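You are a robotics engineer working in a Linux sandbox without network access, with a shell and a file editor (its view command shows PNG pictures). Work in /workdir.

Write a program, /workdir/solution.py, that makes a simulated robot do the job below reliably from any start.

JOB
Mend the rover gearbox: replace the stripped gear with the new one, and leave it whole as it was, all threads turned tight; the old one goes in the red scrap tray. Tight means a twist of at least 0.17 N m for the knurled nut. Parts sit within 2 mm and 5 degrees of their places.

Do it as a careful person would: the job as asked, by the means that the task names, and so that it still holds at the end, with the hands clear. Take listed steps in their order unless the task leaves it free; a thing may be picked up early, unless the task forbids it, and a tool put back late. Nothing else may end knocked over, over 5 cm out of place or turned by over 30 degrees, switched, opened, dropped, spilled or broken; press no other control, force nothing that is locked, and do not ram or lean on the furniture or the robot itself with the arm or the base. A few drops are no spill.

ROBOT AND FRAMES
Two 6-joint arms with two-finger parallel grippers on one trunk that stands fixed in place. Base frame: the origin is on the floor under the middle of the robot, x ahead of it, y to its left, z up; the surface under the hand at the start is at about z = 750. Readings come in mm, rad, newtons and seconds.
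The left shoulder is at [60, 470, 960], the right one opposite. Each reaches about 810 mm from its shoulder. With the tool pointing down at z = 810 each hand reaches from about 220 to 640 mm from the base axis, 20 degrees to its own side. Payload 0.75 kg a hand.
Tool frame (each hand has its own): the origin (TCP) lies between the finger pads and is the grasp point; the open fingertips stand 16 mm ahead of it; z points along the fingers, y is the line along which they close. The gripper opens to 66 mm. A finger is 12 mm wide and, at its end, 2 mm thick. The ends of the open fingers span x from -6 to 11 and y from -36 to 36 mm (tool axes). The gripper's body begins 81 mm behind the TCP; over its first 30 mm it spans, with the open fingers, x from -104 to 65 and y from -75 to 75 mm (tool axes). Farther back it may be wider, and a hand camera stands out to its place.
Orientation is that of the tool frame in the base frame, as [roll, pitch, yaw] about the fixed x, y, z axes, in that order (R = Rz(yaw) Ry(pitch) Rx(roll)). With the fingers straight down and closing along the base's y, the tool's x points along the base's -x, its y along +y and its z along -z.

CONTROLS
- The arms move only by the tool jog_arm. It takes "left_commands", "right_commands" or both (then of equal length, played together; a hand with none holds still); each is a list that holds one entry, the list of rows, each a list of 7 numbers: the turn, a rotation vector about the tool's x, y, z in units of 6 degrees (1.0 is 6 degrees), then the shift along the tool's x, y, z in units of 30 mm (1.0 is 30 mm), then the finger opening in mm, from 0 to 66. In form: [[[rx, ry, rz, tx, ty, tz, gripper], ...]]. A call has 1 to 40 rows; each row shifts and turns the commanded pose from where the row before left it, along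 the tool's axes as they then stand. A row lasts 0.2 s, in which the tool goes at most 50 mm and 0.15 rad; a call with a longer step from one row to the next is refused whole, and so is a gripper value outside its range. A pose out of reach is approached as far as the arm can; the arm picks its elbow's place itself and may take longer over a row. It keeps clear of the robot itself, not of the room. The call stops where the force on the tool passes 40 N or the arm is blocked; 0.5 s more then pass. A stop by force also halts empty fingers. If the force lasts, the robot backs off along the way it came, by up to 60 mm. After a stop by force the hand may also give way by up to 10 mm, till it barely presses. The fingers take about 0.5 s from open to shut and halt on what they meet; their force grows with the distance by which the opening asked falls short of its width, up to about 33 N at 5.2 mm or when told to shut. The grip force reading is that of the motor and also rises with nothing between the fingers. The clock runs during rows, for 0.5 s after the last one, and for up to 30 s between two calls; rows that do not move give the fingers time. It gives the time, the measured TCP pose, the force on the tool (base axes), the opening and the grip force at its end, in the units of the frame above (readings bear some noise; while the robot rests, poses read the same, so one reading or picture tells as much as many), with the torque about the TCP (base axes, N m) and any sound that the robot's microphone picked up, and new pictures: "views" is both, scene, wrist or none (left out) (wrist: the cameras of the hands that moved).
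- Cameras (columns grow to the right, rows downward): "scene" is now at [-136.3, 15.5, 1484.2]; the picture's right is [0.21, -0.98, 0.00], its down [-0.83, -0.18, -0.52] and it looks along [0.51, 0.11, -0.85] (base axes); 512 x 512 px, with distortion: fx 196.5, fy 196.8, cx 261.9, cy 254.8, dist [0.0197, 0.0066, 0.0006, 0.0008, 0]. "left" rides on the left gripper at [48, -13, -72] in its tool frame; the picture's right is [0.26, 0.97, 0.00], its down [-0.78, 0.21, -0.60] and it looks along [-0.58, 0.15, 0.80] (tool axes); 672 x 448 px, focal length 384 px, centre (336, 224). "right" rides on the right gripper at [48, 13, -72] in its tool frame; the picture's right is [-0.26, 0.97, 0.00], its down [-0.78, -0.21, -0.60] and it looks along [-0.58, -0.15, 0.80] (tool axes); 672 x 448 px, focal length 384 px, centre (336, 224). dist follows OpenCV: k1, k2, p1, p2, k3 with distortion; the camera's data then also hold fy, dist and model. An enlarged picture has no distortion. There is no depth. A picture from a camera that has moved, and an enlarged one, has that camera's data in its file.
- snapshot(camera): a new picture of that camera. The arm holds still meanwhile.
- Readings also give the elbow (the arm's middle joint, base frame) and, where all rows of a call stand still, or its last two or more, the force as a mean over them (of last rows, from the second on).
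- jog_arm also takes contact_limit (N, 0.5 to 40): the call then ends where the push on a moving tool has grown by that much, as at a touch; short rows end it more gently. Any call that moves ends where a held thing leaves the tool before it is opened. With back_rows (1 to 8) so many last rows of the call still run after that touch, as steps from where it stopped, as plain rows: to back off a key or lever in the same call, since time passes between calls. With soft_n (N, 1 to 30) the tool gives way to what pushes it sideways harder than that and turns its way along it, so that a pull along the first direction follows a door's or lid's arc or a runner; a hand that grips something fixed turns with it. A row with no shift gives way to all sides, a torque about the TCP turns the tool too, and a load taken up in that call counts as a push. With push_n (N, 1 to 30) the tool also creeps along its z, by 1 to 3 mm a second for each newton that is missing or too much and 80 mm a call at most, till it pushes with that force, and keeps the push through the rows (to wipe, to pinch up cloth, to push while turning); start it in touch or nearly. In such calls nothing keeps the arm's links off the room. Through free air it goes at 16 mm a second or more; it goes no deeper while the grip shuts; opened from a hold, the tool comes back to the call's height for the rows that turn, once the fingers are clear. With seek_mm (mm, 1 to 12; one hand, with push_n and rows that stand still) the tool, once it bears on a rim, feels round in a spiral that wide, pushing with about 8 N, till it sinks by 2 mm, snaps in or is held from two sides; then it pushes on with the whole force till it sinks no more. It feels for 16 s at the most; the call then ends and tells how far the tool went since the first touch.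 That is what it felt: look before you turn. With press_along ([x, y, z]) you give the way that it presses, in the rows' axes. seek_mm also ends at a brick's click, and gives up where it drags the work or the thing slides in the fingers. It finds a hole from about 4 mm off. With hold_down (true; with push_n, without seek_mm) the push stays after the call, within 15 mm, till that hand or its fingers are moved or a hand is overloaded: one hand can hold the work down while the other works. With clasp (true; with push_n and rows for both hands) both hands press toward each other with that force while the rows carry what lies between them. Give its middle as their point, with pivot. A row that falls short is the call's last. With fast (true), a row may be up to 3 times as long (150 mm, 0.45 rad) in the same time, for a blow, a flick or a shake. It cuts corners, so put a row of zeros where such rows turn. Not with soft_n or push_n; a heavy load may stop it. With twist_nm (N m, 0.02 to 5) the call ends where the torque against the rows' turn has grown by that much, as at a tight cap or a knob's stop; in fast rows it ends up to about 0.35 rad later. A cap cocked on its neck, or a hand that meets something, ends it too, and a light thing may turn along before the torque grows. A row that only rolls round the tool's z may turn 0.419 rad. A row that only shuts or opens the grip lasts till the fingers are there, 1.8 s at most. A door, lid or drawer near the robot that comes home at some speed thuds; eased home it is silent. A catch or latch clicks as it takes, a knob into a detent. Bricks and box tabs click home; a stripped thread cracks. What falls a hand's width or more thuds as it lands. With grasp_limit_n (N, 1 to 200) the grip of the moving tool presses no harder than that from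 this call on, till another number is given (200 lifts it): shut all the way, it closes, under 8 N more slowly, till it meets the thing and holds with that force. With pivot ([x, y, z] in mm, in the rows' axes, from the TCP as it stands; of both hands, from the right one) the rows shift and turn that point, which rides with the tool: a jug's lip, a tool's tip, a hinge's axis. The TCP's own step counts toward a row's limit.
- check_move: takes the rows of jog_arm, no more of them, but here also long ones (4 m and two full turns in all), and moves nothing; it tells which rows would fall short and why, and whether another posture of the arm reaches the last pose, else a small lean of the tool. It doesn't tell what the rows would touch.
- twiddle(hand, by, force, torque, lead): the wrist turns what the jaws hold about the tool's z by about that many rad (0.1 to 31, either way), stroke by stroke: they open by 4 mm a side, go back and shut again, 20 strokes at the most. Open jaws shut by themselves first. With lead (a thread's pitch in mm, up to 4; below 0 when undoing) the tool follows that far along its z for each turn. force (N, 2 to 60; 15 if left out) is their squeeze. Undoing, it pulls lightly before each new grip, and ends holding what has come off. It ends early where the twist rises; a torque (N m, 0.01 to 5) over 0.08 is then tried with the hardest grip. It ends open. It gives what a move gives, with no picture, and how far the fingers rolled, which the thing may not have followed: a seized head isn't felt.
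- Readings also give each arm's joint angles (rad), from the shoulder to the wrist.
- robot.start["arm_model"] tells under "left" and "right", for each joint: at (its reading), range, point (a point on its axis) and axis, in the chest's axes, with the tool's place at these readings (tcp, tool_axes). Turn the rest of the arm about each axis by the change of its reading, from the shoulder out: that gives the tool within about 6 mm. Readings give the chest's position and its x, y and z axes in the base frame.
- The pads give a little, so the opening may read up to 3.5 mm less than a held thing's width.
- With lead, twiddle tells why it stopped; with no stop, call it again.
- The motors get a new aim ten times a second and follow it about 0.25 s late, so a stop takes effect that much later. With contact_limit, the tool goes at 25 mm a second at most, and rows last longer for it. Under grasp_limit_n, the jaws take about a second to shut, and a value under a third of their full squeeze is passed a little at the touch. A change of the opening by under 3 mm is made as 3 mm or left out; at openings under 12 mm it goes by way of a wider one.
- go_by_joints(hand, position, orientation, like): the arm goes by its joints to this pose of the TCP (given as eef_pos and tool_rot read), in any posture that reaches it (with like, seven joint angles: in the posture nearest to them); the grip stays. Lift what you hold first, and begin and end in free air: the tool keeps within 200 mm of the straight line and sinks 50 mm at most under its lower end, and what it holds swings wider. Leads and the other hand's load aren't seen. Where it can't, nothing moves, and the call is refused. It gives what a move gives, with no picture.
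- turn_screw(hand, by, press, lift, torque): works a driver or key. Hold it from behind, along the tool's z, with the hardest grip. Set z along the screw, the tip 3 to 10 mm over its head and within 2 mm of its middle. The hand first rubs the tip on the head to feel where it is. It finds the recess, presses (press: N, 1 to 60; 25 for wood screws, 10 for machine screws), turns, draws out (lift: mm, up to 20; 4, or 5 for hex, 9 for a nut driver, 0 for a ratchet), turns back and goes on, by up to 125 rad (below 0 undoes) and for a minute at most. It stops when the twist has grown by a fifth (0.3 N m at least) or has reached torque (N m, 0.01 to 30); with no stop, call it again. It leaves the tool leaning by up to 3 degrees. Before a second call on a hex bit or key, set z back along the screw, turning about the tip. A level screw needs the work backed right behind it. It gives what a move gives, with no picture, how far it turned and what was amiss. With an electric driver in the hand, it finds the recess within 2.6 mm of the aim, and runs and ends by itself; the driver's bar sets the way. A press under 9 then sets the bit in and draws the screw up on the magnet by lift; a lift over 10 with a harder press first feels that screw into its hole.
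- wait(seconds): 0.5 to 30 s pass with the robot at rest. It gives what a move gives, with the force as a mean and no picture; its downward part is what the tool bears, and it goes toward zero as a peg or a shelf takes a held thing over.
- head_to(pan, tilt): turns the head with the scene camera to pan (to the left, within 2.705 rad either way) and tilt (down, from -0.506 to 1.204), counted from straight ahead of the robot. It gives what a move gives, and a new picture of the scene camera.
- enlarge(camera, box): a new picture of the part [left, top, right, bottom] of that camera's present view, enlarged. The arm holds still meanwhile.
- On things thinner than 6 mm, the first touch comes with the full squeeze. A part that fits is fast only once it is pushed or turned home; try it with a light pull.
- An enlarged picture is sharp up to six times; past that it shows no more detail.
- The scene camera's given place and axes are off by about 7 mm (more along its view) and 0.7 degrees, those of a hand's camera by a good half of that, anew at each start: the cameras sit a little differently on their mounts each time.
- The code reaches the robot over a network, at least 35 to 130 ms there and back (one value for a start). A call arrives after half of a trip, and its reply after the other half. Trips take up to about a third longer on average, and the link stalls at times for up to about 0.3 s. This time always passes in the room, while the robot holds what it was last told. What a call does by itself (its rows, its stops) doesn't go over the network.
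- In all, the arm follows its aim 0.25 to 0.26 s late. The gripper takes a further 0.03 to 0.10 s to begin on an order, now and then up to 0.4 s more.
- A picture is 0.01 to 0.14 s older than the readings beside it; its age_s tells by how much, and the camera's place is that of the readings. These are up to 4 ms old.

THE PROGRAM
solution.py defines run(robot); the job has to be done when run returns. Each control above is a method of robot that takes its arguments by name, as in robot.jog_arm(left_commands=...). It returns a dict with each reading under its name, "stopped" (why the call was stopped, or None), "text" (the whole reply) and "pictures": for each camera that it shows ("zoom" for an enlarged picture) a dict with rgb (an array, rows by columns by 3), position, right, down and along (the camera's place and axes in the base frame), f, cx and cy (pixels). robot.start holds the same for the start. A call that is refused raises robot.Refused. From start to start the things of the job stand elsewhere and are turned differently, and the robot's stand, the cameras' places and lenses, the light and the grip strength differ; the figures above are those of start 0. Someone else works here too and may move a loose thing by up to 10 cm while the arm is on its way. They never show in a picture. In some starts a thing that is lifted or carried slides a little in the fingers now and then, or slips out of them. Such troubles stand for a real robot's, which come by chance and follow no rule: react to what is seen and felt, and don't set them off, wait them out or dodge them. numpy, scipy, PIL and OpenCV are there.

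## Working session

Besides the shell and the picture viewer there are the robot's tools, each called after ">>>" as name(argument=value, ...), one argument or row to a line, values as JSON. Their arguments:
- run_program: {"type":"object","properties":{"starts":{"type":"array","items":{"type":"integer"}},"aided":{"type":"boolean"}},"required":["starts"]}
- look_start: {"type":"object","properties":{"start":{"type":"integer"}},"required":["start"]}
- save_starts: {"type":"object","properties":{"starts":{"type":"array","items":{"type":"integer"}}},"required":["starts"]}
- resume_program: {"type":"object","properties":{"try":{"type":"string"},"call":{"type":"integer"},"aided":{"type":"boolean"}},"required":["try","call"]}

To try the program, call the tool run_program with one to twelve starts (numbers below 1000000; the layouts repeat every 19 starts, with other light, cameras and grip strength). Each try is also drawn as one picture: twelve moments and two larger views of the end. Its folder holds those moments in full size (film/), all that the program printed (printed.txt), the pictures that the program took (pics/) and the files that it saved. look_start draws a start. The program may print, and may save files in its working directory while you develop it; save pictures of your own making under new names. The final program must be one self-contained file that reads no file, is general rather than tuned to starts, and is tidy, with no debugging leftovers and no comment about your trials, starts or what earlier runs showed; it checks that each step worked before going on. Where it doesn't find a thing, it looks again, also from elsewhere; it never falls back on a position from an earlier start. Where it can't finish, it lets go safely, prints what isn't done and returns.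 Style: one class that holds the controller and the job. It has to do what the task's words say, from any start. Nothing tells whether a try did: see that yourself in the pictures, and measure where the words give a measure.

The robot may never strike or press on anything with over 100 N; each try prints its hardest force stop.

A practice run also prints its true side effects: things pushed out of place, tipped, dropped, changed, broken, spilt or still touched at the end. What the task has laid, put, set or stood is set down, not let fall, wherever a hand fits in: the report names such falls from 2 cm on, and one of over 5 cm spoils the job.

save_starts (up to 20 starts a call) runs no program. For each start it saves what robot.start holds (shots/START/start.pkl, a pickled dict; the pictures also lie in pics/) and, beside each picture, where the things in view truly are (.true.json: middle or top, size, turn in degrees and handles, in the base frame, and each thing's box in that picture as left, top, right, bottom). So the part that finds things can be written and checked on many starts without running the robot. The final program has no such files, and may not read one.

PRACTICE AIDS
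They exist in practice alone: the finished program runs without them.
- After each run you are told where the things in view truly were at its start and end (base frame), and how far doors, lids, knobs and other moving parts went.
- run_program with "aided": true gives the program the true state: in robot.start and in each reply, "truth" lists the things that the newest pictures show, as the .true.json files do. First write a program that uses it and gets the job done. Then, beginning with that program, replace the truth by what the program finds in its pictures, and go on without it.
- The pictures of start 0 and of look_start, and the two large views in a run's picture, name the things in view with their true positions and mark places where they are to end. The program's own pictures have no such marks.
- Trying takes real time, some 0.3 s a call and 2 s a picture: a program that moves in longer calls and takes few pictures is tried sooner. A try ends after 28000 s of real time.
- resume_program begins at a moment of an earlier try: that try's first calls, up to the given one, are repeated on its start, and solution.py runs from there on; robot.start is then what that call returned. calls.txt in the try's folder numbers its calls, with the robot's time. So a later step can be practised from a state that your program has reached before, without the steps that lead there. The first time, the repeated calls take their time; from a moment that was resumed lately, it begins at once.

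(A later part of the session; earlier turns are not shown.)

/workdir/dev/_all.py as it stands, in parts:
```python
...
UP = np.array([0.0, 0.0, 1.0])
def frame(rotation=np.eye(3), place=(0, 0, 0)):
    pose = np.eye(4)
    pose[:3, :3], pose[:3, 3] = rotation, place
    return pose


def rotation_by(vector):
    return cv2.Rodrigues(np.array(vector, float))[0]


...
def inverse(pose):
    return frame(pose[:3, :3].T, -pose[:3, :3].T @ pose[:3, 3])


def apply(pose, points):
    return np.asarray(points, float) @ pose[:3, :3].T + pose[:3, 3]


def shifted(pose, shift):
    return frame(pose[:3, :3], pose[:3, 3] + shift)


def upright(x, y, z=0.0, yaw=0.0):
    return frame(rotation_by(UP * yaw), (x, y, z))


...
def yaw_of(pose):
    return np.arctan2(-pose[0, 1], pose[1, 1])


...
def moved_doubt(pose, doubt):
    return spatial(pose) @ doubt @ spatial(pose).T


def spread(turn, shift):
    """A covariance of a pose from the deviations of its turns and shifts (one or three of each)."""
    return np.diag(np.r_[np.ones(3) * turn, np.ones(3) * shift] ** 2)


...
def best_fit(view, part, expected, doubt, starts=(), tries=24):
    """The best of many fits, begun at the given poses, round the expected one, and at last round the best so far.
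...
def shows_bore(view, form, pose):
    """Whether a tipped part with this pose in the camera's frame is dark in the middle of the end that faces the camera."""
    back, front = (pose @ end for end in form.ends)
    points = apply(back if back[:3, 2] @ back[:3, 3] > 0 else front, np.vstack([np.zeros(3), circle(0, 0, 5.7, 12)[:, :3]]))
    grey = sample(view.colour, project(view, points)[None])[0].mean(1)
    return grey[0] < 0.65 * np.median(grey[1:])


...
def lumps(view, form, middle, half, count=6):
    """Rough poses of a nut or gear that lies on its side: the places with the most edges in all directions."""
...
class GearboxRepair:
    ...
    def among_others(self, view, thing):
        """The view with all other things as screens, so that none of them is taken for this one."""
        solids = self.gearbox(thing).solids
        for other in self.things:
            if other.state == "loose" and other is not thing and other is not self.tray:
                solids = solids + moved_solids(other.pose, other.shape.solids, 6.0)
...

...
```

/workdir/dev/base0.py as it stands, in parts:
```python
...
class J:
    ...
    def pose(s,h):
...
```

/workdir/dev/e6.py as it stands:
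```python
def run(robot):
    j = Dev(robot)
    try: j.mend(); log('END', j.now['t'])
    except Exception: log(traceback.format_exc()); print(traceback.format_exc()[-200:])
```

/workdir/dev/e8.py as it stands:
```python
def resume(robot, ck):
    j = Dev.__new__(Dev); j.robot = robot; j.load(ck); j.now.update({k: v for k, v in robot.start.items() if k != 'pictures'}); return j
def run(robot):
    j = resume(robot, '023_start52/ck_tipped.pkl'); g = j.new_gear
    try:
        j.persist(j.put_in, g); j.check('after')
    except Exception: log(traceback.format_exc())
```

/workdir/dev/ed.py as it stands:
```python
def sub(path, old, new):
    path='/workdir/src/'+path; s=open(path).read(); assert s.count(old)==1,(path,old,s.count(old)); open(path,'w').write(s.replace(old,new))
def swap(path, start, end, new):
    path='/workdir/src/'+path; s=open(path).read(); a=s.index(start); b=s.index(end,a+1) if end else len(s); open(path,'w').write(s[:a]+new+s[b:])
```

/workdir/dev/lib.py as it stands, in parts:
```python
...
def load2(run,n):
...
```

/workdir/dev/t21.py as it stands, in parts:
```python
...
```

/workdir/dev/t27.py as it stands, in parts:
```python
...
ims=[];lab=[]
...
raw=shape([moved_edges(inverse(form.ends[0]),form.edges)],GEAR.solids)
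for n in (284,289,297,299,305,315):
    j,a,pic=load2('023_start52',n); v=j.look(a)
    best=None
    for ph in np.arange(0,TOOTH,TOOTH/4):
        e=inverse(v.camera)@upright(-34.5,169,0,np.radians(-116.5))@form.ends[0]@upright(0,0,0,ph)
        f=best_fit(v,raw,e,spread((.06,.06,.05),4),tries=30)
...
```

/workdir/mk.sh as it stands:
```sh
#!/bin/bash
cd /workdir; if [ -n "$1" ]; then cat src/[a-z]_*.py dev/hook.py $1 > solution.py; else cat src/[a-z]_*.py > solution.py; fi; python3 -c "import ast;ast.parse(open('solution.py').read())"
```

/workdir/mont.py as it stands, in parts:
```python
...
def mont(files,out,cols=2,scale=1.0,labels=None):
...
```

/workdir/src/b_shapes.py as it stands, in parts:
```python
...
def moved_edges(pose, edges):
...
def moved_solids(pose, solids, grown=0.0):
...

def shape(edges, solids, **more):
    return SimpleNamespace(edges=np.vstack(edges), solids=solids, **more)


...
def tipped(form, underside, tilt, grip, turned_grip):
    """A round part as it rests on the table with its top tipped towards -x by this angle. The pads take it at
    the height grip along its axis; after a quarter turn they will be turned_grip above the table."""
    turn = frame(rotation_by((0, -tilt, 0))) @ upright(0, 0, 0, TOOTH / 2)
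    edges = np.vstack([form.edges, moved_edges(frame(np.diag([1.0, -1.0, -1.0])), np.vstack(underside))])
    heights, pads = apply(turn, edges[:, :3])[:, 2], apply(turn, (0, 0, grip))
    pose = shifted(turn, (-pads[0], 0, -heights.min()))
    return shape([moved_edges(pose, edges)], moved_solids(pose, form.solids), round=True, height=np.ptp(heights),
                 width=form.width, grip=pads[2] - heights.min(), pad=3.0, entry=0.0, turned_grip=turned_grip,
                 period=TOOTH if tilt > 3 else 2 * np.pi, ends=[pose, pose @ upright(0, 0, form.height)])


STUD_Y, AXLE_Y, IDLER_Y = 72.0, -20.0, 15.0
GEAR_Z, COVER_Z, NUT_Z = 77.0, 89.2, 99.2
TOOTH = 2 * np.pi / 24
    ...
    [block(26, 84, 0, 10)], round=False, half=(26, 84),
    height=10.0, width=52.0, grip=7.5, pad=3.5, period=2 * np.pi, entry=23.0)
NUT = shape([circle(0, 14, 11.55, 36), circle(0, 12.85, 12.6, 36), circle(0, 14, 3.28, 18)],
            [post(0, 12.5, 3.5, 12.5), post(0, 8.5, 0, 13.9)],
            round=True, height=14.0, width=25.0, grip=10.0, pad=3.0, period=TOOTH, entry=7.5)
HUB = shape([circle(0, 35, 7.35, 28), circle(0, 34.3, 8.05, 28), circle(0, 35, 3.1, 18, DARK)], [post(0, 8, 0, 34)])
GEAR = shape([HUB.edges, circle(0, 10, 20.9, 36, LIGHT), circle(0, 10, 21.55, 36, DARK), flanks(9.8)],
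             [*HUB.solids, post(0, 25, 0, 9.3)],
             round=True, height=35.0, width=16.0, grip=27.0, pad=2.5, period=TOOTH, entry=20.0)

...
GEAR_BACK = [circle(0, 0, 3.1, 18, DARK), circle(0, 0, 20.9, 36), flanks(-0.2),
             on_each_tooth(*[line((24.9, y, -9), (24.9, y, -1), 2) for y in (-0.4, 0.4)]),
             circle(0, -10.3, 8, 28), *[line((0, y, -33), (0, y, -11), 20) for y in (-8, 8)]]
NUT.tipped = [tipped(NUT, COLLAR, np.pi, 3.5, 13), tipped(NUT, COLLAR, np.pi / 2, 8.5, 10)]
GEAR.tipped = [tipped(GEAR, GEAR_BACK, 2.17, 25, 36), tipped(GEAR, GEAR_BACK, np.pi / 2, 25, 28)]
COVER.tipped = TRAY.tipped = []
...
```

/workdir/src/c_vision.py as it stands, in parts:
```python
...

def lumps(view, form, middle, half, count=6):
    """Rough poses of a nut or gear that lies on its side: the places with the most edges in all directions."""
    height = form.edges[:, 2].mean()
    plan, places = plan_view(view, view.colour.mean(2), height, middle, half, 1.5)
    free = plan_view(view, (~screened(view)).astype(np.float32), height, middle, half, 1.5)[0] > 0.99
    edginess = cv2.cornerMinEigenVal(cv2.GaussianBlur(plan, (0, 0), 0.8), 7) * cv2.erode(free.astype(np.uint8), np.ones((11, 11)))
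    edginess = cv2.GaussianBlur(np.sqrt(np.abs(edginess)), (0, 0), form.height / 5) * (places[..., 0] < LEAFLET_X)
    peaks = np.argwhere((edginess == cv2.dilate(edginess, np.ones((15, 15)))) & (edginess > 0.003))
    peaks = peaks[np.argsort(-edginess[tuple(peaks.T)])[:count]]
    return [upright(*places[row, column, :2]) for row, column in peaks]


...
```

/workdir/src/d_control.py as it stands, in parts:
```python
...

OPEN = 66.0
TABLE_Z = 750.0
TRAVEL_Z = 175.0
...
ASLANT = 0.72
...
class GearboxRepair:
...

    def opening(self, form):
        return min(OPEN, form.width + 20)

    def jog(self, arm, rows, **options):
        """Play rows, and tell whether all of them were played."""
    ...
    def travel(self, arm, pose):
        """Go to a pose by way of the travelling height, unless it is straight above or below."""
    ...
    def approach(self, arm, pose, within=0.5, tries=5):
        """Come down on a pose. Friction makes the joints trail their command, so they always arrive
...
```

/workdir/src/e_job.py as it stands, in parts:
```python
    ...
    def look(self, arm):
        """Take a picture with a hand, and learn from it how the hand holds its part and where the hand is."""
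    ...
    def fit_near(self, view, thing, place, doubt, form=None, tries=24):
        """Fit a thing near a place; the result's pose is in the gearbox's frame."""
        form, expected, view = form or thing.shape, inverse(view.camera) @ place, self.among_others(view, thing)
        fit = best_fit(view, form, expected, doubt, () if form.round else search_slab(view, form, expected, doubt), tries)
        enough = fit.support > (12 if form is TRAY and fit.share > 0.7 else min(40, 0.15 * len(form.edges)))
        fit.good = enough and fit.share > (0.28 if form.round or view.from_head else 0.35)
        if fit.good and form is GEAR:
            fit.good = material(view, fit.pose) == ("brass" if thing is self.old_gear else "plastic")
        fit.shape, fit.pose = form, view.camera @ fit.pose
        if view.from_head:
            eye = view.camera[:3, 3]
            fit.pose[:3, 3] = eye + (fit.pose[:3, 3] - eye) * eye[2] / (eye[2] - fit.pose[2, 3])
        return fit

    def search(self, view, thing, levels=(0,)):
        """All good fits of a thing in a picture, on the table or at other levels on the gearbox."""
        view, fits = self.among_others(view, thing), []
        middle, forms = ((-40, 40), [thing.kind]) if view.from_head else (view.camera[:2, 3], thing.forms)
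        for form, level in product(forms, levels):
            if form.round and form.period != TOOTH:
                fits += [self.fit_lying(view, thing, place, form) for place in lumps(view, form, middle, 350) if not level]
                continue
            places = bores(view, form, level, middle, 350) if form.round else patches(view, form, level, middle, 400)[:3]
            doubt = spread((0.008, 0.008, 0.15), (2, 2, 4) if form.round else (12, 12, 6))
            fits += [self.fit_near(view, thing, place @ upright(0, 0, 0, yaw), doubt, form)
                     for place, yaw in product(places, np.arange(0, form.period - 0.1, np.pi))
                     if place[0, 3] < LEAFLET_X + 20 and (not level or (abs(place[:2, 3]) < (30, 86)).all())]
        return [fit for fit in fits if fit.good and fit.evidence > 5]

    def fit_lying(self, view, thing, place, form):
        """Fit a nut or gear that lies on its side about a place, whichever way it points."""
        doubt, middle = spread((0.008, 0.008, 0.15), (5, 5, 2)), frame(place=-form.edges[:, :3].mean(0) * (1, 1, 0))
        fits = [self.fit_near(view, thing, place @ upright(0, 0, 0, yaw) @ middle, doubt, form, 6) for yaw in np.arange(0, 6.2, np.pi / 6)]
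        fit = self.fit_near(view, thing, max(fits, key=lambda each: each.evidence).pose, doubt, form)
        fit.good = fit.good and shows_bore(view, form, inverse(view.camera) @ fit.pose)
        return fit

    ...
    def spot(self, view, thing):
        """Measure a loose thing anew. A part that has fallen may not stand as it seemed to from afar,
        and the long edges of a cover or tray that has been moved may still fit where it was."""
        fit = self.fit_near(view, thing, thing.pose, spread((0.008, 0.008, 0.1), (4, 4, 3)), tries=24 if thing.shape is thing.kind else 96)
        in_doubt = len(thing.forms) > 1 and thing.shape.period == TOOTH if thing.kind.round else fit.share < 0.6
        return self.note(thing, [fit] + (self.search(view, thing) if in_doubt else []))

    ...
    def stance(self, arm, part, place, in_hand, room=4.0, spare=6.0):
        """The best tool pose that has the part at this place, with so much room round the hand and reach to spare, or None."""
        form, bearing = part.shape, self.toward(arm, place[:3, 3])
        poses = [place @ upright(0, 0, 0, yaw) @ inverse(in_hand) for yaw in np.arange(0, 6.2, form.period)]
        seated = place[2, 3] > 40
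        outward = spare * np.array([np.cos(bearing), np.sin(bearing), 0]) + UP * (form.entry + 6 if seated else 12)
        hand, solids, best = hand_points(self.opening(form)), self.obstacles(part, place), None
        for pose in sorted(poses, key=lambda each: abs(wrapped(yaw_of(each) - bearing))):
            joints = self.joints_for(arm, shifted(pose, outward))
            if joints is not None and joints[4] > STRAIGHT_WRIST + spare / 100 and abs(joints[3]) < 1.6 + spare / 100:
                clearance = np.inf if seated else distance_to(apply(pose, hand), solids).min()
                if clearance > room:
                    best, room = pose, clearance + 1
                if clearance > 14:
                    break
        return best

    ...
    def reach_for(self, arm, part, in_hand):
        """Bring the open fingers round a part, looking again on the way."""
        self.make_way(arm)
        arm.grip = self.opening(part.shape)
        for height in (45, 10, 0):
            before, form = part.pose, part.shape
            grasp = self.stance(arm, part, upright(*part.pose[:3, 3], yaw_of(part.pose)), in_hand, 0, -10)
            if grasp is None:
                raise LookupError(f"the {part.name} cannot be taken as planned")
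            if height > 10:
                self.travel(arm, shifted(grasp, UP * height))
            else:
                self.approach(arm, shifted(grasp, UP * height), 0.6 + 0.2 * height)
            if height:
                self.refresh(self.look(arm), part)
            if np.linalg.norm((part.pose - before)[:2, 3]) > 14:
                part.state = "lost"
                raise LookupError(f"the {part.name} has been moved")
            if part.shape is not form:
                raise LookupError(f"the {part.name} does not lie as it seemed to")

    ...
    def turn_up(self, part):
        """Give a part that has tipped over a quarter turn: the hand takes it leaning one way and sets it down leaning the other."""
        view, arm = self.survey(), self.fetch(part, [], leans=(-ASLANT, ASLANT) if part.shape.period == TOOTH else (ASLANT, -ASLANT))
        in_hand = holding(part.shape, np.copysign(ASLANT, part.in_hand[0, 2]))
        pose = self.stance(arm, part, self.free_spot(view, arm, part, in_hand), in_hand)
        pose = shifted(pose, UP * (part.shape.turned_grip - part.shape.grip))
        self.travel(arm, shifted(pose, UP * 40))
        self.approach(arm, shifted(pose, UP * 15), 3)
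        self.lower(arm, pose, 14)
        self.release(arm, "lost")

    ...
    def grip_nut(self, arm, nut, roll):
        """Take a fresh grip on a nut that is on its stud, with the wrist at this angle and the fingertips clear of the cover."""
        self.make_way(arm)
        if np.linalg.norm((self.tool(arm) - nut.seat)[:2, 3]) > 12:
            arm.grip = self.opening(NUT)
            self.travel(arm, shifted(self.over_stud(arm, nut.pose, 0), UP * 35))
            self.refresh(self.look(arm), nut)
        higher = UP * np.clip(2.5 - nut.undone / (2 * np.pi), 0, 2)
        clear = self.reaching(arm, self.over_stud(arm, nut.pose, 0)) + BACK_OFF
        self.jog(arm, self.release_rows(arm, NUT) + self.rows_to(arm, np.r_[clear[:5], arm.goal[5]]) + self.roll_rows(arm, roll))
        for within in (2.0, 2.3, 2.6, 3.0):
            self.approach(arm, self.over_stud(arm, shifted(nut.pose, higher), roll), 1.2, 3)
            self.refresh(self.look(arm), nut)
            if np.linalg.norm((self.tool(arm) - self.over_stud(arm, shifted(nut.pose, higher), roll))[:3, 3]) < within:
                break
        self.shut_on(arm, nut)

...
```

```bash
cd /workdir && dev/lg.py 025_start52 284 420 1 | cut -c1-150 | uniq | awk '!/ -- /' | awk -F' ' '{k=$1" "$2; if(k!=p||$1=="##")print; p=k}' | head -70
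```

```text
## 284 find [new gear]
289 fit new gear/0 OK 106 0.41 [-34.7,168.8,0.7] yaw -120.9 tilt [0,-0.1]
## 289 turn_up [new gear]
## -> (left,41.3) 0 s
## 291 take [left,new gear,[10.8,0,18.9]]
293 fit new gear/0 OK 85 0.33 [-38.8,172.3,-1.7] yaw -120.9 tilt [0.7,0.5]
## raised take LookupError(the new gear is not where it was)
## raised turn_up LookupError(the new gear is not where it was)
## 295 find [new gear]
300 fit new gear/0 OK 68 0.29 [-31,162.3,1.7] yaw -121 tilt [-0.1,0.3]
316 fit new gear/0 OK 77 0.31 [-32,164,0.3] yaw -124 tilt [-0,0.6]
322 fit new gear/0 OK 72 0.33 [-31,162.5,0.5] yaw -119.3 tilt [-0.1,0]
## 322 turn_up [new gear]
## -> (left,41.3) 0 s
## 324 take [left,new gear,[10.8,0,18.9]]
## raised take LookupError(the new gear is not where it was)
## raised turn_up LookupError(the new gear is not where it was)
## 326 find [new gear]
331 fit new gear/0 OK 72 0.3 [-26.6,160.5,-0.9] yaw -135 tilt [0.1,-0.4]
339 fit new gear/0 OK 72 0.28 [-29.4,161.7,-0.6] yaw -130.9 tilt [-0,-0.4]
347 fit new gear/0 OK 76 0.29 [-30.7,164,-0.7] yaw -124.1 tilt [-0.2,0.3]
353 fit new gear/0 OK 74 0.35 [-31.7,162,2] yaw -119.2 tilt [0,0.1]
## 353 turn_up [new gear]
## -> (left,41.3) 0 s
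## 355 take [left,new gear,[10.8,0,18.9]]
## raised take LookupError(the new gear is not where it was)
## raised turn_up LookupError(the new gear is not where it was)
## 357 find [new gear]
362 fit new gear/0 OK 82 0.3 [-30.6,163.2,0.7] yaw -123.1 tilt [-0.2,0.1]
370 fit new gear/0 OK 75 0.29 [-28.8,161.6,-0.2] yaw -122.4 tilt [-0.2,0.4]
376 fit new gear/1 OK 42 0.34 [87.6,-64.5,0.4] yaw -100.2 tilt [-0,0.1]
378 fit new gear/0 OK 76 0.3 [-30.9,162.9,0.4] yaw -127.4 tilt [0.1,0.2]
384 fit new gear/0 OK 71 0.32 [-28.4,157.5,4.1] yaw -137 tilt [0.1,0.1]
## 384 turn_up [new gear]
## -> (left,41.3) 0 s
## 386 take [left,new gear,[10.8,0,18.9]]
## raised take LookupError(the new gear is not where it was)
## raised turn_up LookupError(the new gear is not where it was)
## 388 find [new gear]
393 fit new gear/0 OK 71 0.32 [-30.8,161.8,1.6] yaw -120.9 tilt [-0.1,0.3]
401 fit new gear/0 OK 77 0.3 [-29.7,161.3,0.3] yaw -126.7 tilt [-0.2,0.2]
409 fit new gear/0 OK 75 0.3 [-31.3,163,0.2] yaw -124.2 tilt [0,0.4]
415 fit new gear/0 OK 65 0.31 [-32.7,164,-0.1] yaw -117 tilt [-0,0.1]
## 415 turn_up [new gear]
## -> (left,41.3) 0 s
## 417 take [left,new gear,[10.8,0,18.9]]
## raised take LookupError(the new gear is not where it was)
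## raised turn_up LookupError(the new gear is not where it was)
## 419 find [new gear]
```

```bash
cd /workdir/dev && export OMP_NUM_THREADS=1 OPENBLAS_NUM_THREADS=1 && ./lg.py 025_start52 291 297 3 | cut -c1-170 | head -20; cat > t29.py <<'EOF'
from lib import *
ims=[];lab=[]
for n in map(int,sys.argv[2:]):
    j,a,pic=load2(sys.argv[1],n); ims.append(pic['rgb'][:,:,::-1].copy()); lab.append(str(n))
mont(ims,'/workdir/pics/m.png',2,1,lab)
EOF
python3 t29.py 025_start52 293 295 300 326
```

```text
## -> (left,41.3) 0 s
## 291 take [left,new gear,[10.8,0,18.9]]
292 jog36 l [-31.3,174.6,69.4] m[1.2,2.1,2.1] tilt [-18.9,-32.7] roll 2.4 gap 35.8 F [0.8,0.5,1.1] 0
293 sight l -- 9 0.95 [-0.3,-0.41,-0.13] [1.3,-1.9,2.9] maha 1.4
293 fit new gear/0 OK 85 0.33 [-38.8,172.3,-1.7] yaw -120.9 tilt [0.7,0.5]
294 jog6 l [-37.2,176.9,32.4] m[-0.6,0.8,2.7] tilt [-19.1,-32.9] roll 2.5 gap 35.8 F [0.8,0.6,0.6] 0.02
295 sight l -- 8 0.9 [-0.25,-0.49,-0.11] [1.8,-1.4,2.7] maha 1.2
295 fit new gear/0 -- 69 0.26 [-40.2,167.9,-2.5] yaw -120.6 tilt [-0.6,0.9]
## raised take LookupError(the new gear is not where it was)
## raised turn_up LookupError(the new gear is not where it was)
## 295 find [new gear]
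296 jog5 l [-41.8,178.3,164.2] m[-4.6,1.4,-10.8] tilt [-19.9,-33.1] roll 2.23 gap 35.8 F [-0.6,0.5,-1.8] 0.01
297 jog32 l [-141.5,334.3,255.6] m[-1.6,2.7,-3.1] tilt [-1.6,2.2] roll -0.21 gap 65.9 F [1.6,0.9,-0.2] -0.03
```

View /workdir/pics/m.png

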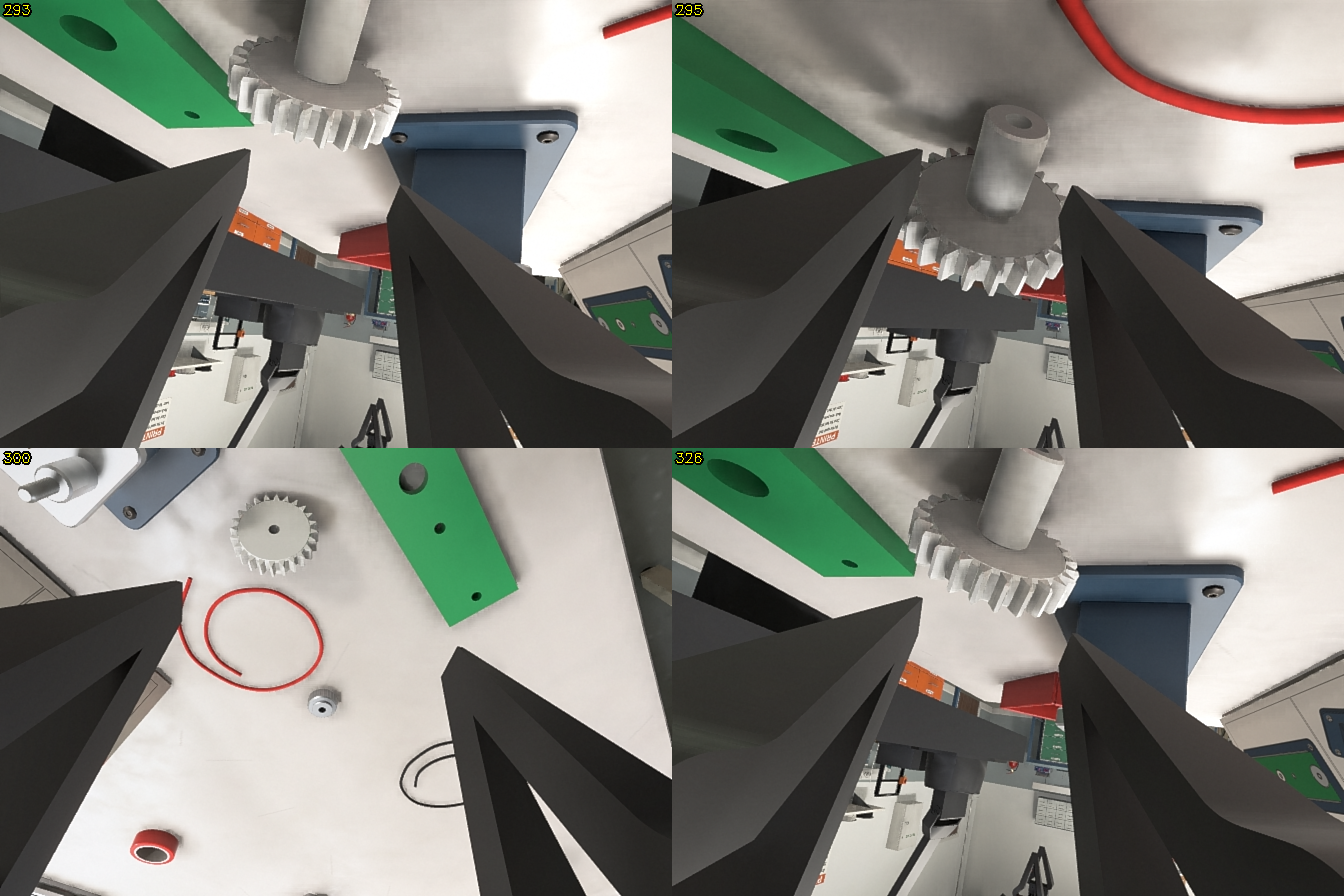

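```bash
cd /workdir/dev && export OMP_NUM_THREADS=1 OPENBLAS_NUM_THREADS=1 && sed -i "s/for n in (284,289,297,299,305,315)/for n in (295,300,316,322,326,357)/; s/023_start52/025_start52/; s/upright(-34.5,169,0,np.radians(-116.5))/upright(-33,164,0,np.radians(-121))/" t27.py && python3 t27.py | head -6
```

```text
295 45 0.18 [-49.6 148.8  23. ] tilt 2.165 phase 0.77 yaw -117.3
300 105 0.46 [-41.9 145.4  25.9] tilt 2.173 phase 0.99 yaw -127.2
316 94 0.37 [-43.  146.7  26. ] tilt 2.173 phase 0.98 yaw -127.1
322 89 0.4 [-40.3 148.8  21.4] tilt 2.216 phase 0.45 yaw -125.8
326 91 0.33 [-45.1 149.4  25.2] tilt 2.209 phase 0.98 yaw -127.3
357 84 0.33 [-45.8 149.1  25.2] tilt 2.205 phase 0.97 yaw -126.8
```

```bash
cd /workdir/dev && export OMP_NUM_THREADS=1 OPENBLAS_NUM_THREADS=1 && cat > /tmp/ed1.py <<'EOF'
import sys; sys.path.insert(0,'/workdir/dev')
from ed import *
sub('b_shapes.py','''    turn = frame(rotation_by((0, -tilt, 0))) @ upright(0, 0, 0, TOOTH / 2)
''','''    turn = frame(rotation_by((0, -tilt, 0)))
''')
sub('b_shapes.py','''def shape(edges, solids, **more):
    return SimpleNamespace(edges=np.vstack(edges), solids=solids, **more)
''','''def shape(edges, solids, lying=False, **more):
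    return SimpleNamespace(edges=np.vstack(edges), solids=solids, lying=lying, **more)
''')
swap('b_shapes.py','    return shape([moved_edges(pose, edges)], moved','STUD_Y, AXLE_Y','''    return shape([moved_edges(pose, edges)], moved_solids(pose, form.solids), round=True, lying=tilt < 3,
                 height=np.ptp(heights), width=form.width, opening=OPEN, grip=pads[2] - heights.min(), pad=3.0, entry=0.0,
                 period=2 * np.pi if tilt < 3 else TOOTH, turned_grip=turned_grip, ends=[pose, pose @ upright(0, 0, form.height)])


OPEN = 66.0
''')
sub('d_control.py','OPEN = 66.0\n','')
sub('b_shapes.py','width=52.0, grip','width=52.0, opening=OPEN, grip')
sub('b_shapes.py','width=25.0, grip','width=25.0, opening=45.0, grip')
sub('b_shapes.py','width=16.0, grip','width=16.0, opening=36.0, grip')
sub('d_control.py','''    def opening(self, form):
        return min(OPEN, form.width + 20)

''','')
sub('d_control.py','self.opening(form))','form.opening)')
sub('e_job.py','self.opening(form)','form.opening')
sub('e_job.py','self.opening(part.shape)','part.shape.opening')
sub('e_job.py','self.opening(NUT)','NUT.opening')
sub('e_job.py','if form.round and form.period != TOOTH:','if form.lying:')
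sub('e_job.py','''        fit = best_fit(view, form, expected, doubt, () if form.round''','''        if form.lying:
            doubt = doubt + moved_doubt(form.ends[0], spread((0, 0, TOOTH / 2), 0))
        fit = best_fit(view, form, expected, doubt, () if form.round''')
sub('e_job.py','''        if view.from_head:
            eye =''','''        if form.lying:
            x, y, _ = -(fit.pose @ form.ends[0])[:3, 2]
            fit.pose = upright(*apply(fit.pose, UP * form.grip) - UP * form.grip, np.arctan2(y, x))
        if view.from_head:
            eye =''')
sub('e_job.py','''tries=24 if thing.shape is thing.kind else 96)
        in_doubt = len(thing.forms) > 1 and thing.shape.period == TOOTH if''','''tries=200 if thing.shape.lying else 24)
        in_doubt = len(thing.forms) > 1 and not thing.shape.lying if''')
sub('e_job.py','leans=(-ASLANT, ASLANT) if part.shape.period == TOOTH else (ASLANT, -ASLANT))','leans=(ASLANT, -ASLANT) if part.shape.lying else (-ASLANT, ASLANT))')
sub('e_job.py','''            if height > 10:
                self.travel(arm, shifted(grasp, UP * height))
            else:
                self.approach(arm, shifted(grasp, UP * height), 0.6 + 0.2 * height)
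''','''            pose = shifted(grasp, height * (-grasp[:3, 2] if form.lying else UP))
            if height > 10:
                self.travel(arm, pose)
            else:
                self.approach(arm, pose, 0.6 + 0.2 * height)
''')
EOF
python3 /tmp/ed1.py; cat > t28.py <<'EOF'
from lib import *
for r,ns in eval(sys.argv[1]):
  for n in ns:
    j,a,pic=load2(r+'_start52',n); v=j.look(a); t=j.new_gear; t0=time.time()
    f=j.fit_near(v,t,t.pose,spread((.008,.008,.1),(4,4,3)),None,200); print(r,n,round(f.support),round(f.share,2),f.pose[:3,3].round(1),np.degrees(yaw_of(f.pose)).round(1),f.good,'from',t.pose[:3,3].round(1),round(time.time()-t0))
EOF
(python3 t28.py "[('024',(293,302,311,320))]" > /tmp/a.txt 2>&1;  python3 t21.py 025_start52 "new gear" 289 300 >> /tmp/a.txt 2>&1) & (python3 t28.py "[('025',(295,326,357,388))]" > /tmp/b.txt 2>&1;  python3 t21.py 025_start52 "new gear" 316 322 >> /tmp/b.txt 2>&1); wait; cat /tmp/a.txt /tmp/b.txt
```

```text
024 293 84 0.33 [-40.5 170.7  -3.2] -120.6 True from [-34.9 168.9   1.1] 6
024 302 77 0.29 [-39.7 169.8  -1.6] -121.0 True from [-33.9 169.4  -1.2] 7
024 311 85 0.32 [-40.5 170.5  -3.1] -120.5 True from [-35.1 168.8   0.2] 6
024 320 79 0.31 [-39.2 171.7  -1.2] -120.7 True from [-35.3 170.    2. ] 6
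52 289 T [] 0(3s): 1(31s):8/0.28[-32, 167, 0]y-129 2(24s):
52 300 T [] 0(2s): 1(22s):46/0.45[-29, 162, 0]y-128 2(24s):
025 295 77 0.29 [-40.  168.5  -2.2] -121.5 True from [-38.8 172.3  -1.7] 6
025 326 84 0.28 [-34.2 163.2  -1.7] -127.0 True from [-31.  162.5   0.5] 7
025 357 72 0.28 [-34.  165.2  -0.2] -126.9 True from [-31.7 162.    2. ] 7
025 388 77 0.3 [-29.5 162.1   0.5] -127.1 True from [-28.4 157.5   4.1] 6
52 316 T [] 0(3s): 1(32s): 2(22s):
52 322 T [] 0(3s): 1(26s):26/0.37[-30, 162, 1]y-128 2(25s):
```

```bash
cd /workdir/dev && export OMP_NUM_THREADS=1 OPENBLAS_NUM_THREADS=1 && cat > /tmp/ed1.py <<'EOF'
import sys; sys.path.insert(0,'/workdir/dev')
from ed import *
sub('b_shapes.py','GEAR.tipped = [tipped(GEAR, GEAR_BACK, 2.17, 25, 36), tipped(GEAR, GEAR_BACK, np.pi / 2, 25, 28)]','GEAR.tipped = [tipped(GEAR, GEAR_BACK, 2.17, 25, 36)]')
sub('e_job.py','fit.share > (0.28 if form.round or view.from_head else 0.35)','fit.share > (0.24 if form.lying else 0.28 if form.round or view.from_head else 0.35)')
sub('e_job.py','key=lambda each: each.evidence).pose, doubt, form)','key=lambda each: each.evidence).pose, doubt, form, 80)')
EOF
python3 /tmp/ed1.py; cd ..; ./mk.sh dev/e8.py
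```

```text
(no output)
```

>>> resume_program(
  try="023_start52",
  call=284,
  aided=true,
)

```text
start 52: the program ran to its end; ended at 1065 s after 83 calls; force stops 0; side effects: none; picture: runs/026_start52/film.png
truly, at the start (base frame, mm): double gear middle [420.0, 110.0, 827.0], turned -90.0 degrees; new gear middle [342.0, 138.0, 767.0], turned -127.0 degrees; gearbox cover middle [420.0, 95.0, 844.0], turned -90.0 degrees; knurled nut middle [420.0, 167.0, 856.0], turned -90.0 degrees; knurled nut middle [420.0, 23.0, 856.0], turned -90.0 degrees; stripped gear middle [422.0, 75.0, 844.0], turned -90.0 degrees; red scrap tray top [361.0, -67.0, 754.0], turned 134.0 degrees; scrap tray middle [361.0, -67.0, 765.0], turned 134.0 degrees; red jumper lead middle [461.0, 296.0, 752.0]; leaflet middle [622.0, 77.0, 883.0], turned -93.0 degrees; black jumper lead middle [405.0, 540.0, 752.0]
truly, at the end (base frame, mm):
```

```bash
cd /workdir && dev/lg.py 026_start52 284 420 1 | cut -c1-150 | uniq | awk '!/ -- /' | awk -F' ' '{k=$1" "$2; if(k!=p||$1=="##")print; p=k}' | head -50
```

```text
## 284 find [new gear]
311 fit new gear/0 OK 90 0.4 [-35.5,168,2.2] yaw -119.9 tilt [0,0]
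## 311 turn_up [new gear]
## -> (left,41.3) 0 s
## 313 take [left,new gear,[10.8,0,18.9]]
315 fit new gear/0 OK 126 0.37 [-33.1,167.9,-0.3] yaw -120.8 tilt [0,0]
317 fit new gear/0 OK 95 0.3 [-33.3,167.2,-0.3] yaw -121 tilt [0,0]
325 hold new gear OK 44 0.46 [1.44,-0.01,10.01] tilt [-37.6,0.9]
## -> [-20,346,0] 0.3 s
## -> lower -2.4
## 335 find [new gear]
338 fit new gear OK 93 0.42 [-20.1,331,0] yaw 8.9 tilt [-0,-0.1]
340 fit new gear OK 105 0.44 [-22.4,332.8,2.2] yaw 9.1 tilt [0.1,0.1]
## 340 put_in [new gear]
## -> (left,0) 0 s
## 340 take [left,new gear,[2.5,0,37]]
342 fit new gear OK 138 0.57 [-21.8,332.1,-2.6] yaw 9 tilt [0.3,-0.2]
344 fit new gear OK 126 0.58 [-22.8,331,-3.8] yaw -5.9 tilt [0.6,-0.1]
352 hold new gear OK 82 0.54 [3.14,0.02,9.29] tilt [-0.9,-0.6]
354 hold new gear OK 79 0.52 [3.29,0.01,8.99] tilt [-0.9,-0.5]
357 hold new gear OK 79 0.52 [3.22,0.02,9.13] tilt [-0.9,-0.5]
## -> lower 0.2
## -> slide_home True
367 fit new gear OK 129 0.55 [0.3,-20.2,77.5] yaw -53.1 tilt [-0.1,-0.2]
CHECK after call 367 t 1064.4
```

```bash
cd /workdir/dev && export OMP_NUM_THREADS=1 OPENBLAS_NUM_THREADS=1 && cat > t30.py <<'EOF'
from lib import *
form=GEAR.tipped[0]
for r,n,T in eval(sys.argv[1]):
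    j,a,pic=load2(r+'_start52',n); v=j.look(a); t=j.new_gear; t.state='lost'; v2=j.among_others(v,t)
    L=lumps(v2,form,v.camera[:2,3],350); mid=form.edges[:,:3].mean(0)*(1,1,0)
    true=upright(T[0],T[1],0,np.radians(T[2])); c=apply(true,mid)
    d=[np.linalg.norm(l[:2,3]-c[:2]) for l in L]; k=int(np.argmin(d)); o=[]
    for tries,sh in ((6,5),(14,5),(24,5),(14,8)):
        doubt=spread((.008,.008,.15),(sh,sh,2)); t0=time.time()
        fits=[j.fit_near(v,t,L[k]@upright(0,0,0,y)@frame(place=-mid),doubt,form,tries) for y in np.arange(0,6.2,np.pi/6)]
        b=max(fits,key=lambda f:f.evidence); f=j.fit_near(v,t,b.pose,doubt,form,80)
        o.append(f'{b.evidence:.0f}>{f.evidence:.0f} y{np.degrees(yaw_of(f.pose)):.0f} b{int(shows_bore(v,form,inverse(v.camera)@f.pose))} {time.time()-t0:.0f}s |')
    print(r,n,'rank',k,'off',(L[k][:2,3]-c[:2]).round(),*o,flush=True)
EOF
(python3 t30.py "[('026',289,(-35,169,-121)),('023',297,(-35,169,-121)),('023',299,(-35,169,-121)),('023',305,(-35,169,-121))]" > /tmp/a.txt 2>&1 & python3 t30.py "[('023',289,(-35,169,-121)),('025',300,(-30,162,-127)),('025',316,(-30,162,-127)),('025',322,(-30,162,-127))]" > /tmp/b.txt 2>&1; wait); cat /tmp/a.txt /tmp/b.txt
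```

```text
026 289 rank 0 off [1. 8.] -23>-17 y126 b0 3s | 46>46 y-121 b1 6s | 46>46 y-121 b1 8s | 19>46 y-121 b1 6s |
023 297 rank 0 off [3. 7.] -22>-7 y-133 b1 4s | 7>50 y-121 b1 7s | 48>49 y-121 b1 9s | -14>-11 y-141 b0 5s |
023 299 rank 0 off [-17. -23.] -27>-25 y-161 b0 3s | -24>-26 y-16 b1 6s | -27>-25 y-161 b0 8s | -16>25 y-120 b1 6s |
023 305 rank 0 off [-0.  9.] -27>24 y-121 b1 4s | -1>22 y-121 b1 6s | 34>24 y-120 b1 8s | 1>30 y-120 b1 6s |
023 289 rank 0 off [2. 7.] -11>48 y-121 b1 4s | 15>47 y-121 b1 6s | 49>48 y-121 b1 9s | 47>51 y-120 b1 6s |
025 300 rank 0 off [-5.  0.] 46>46 y-128 b1 5s | 41>45 y-128 b1 7s | 45>46 y-128 b1 8s | 46>46 y-128 b1 5s |
025 316 rank 0 off [1. 8.] -27>-25 y132 b1 3s | -7>29 y-126 b1 5s | 31>29 y-126 b1 8s | -12>29 y-126 b1 6s |
025 322 rank 0 off [-9. -7.] 3>25 y-124 b1 4s | 28>34 y-134 b1 6s | 20>25 y-131 b1 9s | 27>26 y-132 b1 6s |
```

```bash
cd /workdir/dev && export OMP_NUM_THREADS=1 OPENBLAS_NUM_THREADS=1 && cat > /tmp/ed1.py <<'EOF'
import sys; sys.path.insert(0,'/workdir/dev')
from ed import *
swap('e_job.py','        fits = [self.fit_near(view, thing, place @ upright(0, 0, 0, yaw) @ middle','        fit.good = fit.good and shows_bore','''        fits = [self.fit_near(view, thing, place @ upright(0, 0, 0, yaw) @ middle, doubt, form) for yaw in np.arange(0, 6.2, np.pi / 6)]
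        fit = max(fits, key=lambda each: each.evidence)
''')
sub('c_vision.py','def lumps(view, form, middle, half, count=6):','def lumps(view, form, middle, half, count=5):')
EOF
python3 /tmp/ed1.py
(python3 t21.py 020_start52 "left nut" 378 380 382 386 > /tmp/a.txt 2>&1) &  (python3 t21.py 021_start52 "left nut" 391 355 421 > /tmp/b.txt 2>&1; python3 t21.py 026_start52 "new gear" 289 >> /tmp/b.txt 2>&1); wait; cat /tmp/a.txt /tmp/b.txt; cd ..; ./mk.sh; python3 -m pyflakes solution.py 2>&1 | head; awk 'length>130' solution.py | wc -l; wc -l solution.py
```

```text
52 378 T [[-87.0, 173.0], [-86.0, 346.0]] 0(1s): 1(1s): 2(32s):37/0.48[-86, 173, 0]y-174
52 380 T [[-87.0, 173.0], [-86.0, 346.0]] 0(1s):7/0.33[-92, 175, 8] 1(1s): 2(34s):30/0.43[-86, 173, 0]y-175
52 382 T [[-87.0, 173.0], [-86.0, 346.0]] 0(1s):7/0.33[-84, 175, -1] 5/0.31[-96, 167, -5] 1(1s):10/0.30[-89, 176, -9] 2(34s):35/0.47[-86, 172, 0]y-177
52 386 T [[-87.0, 173.0], [-86.0, 346.0]] 0(1s):11/0.37[-92, 170, 3] 1(1s):19/0.36[-93, 170, 1] 2(36s):39/0.47[-84, 171, 0]y-172
52 391 T [[-88.0, 173.0], [-86.0, 346.0]] 0(0s): 1(0s): 2(32s):33/0.46[-87, 174, 0]y-175
52 355 T [] 0(1s):17/0.46[21, 289, -2] 1(1s):20/0.38[22, 289, -1] 2(32s):19/0.39[19, 289, 0]y7
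52 421 T [[-138.0, 226.0], [-86.0, 346.0]] 0(1s):15/0.42[-138, 226, 0] 1(1s):11/0.33[-138, 226, 1] 2(37s):
52 289 T [] 0(3s): 1(49s):46/0.43[-35, 169, 0]y-121
python3.13: No module named pyflakes
8
1500 solution.py
```

```bash
cd /workdir && rm -rf src_old6 && cp -r src src_old6 && ./mk.sh dev/e6.py && df -h /workdir | tail -1
```

```text
/dev/vda        252G   14G   68G  18% /
```

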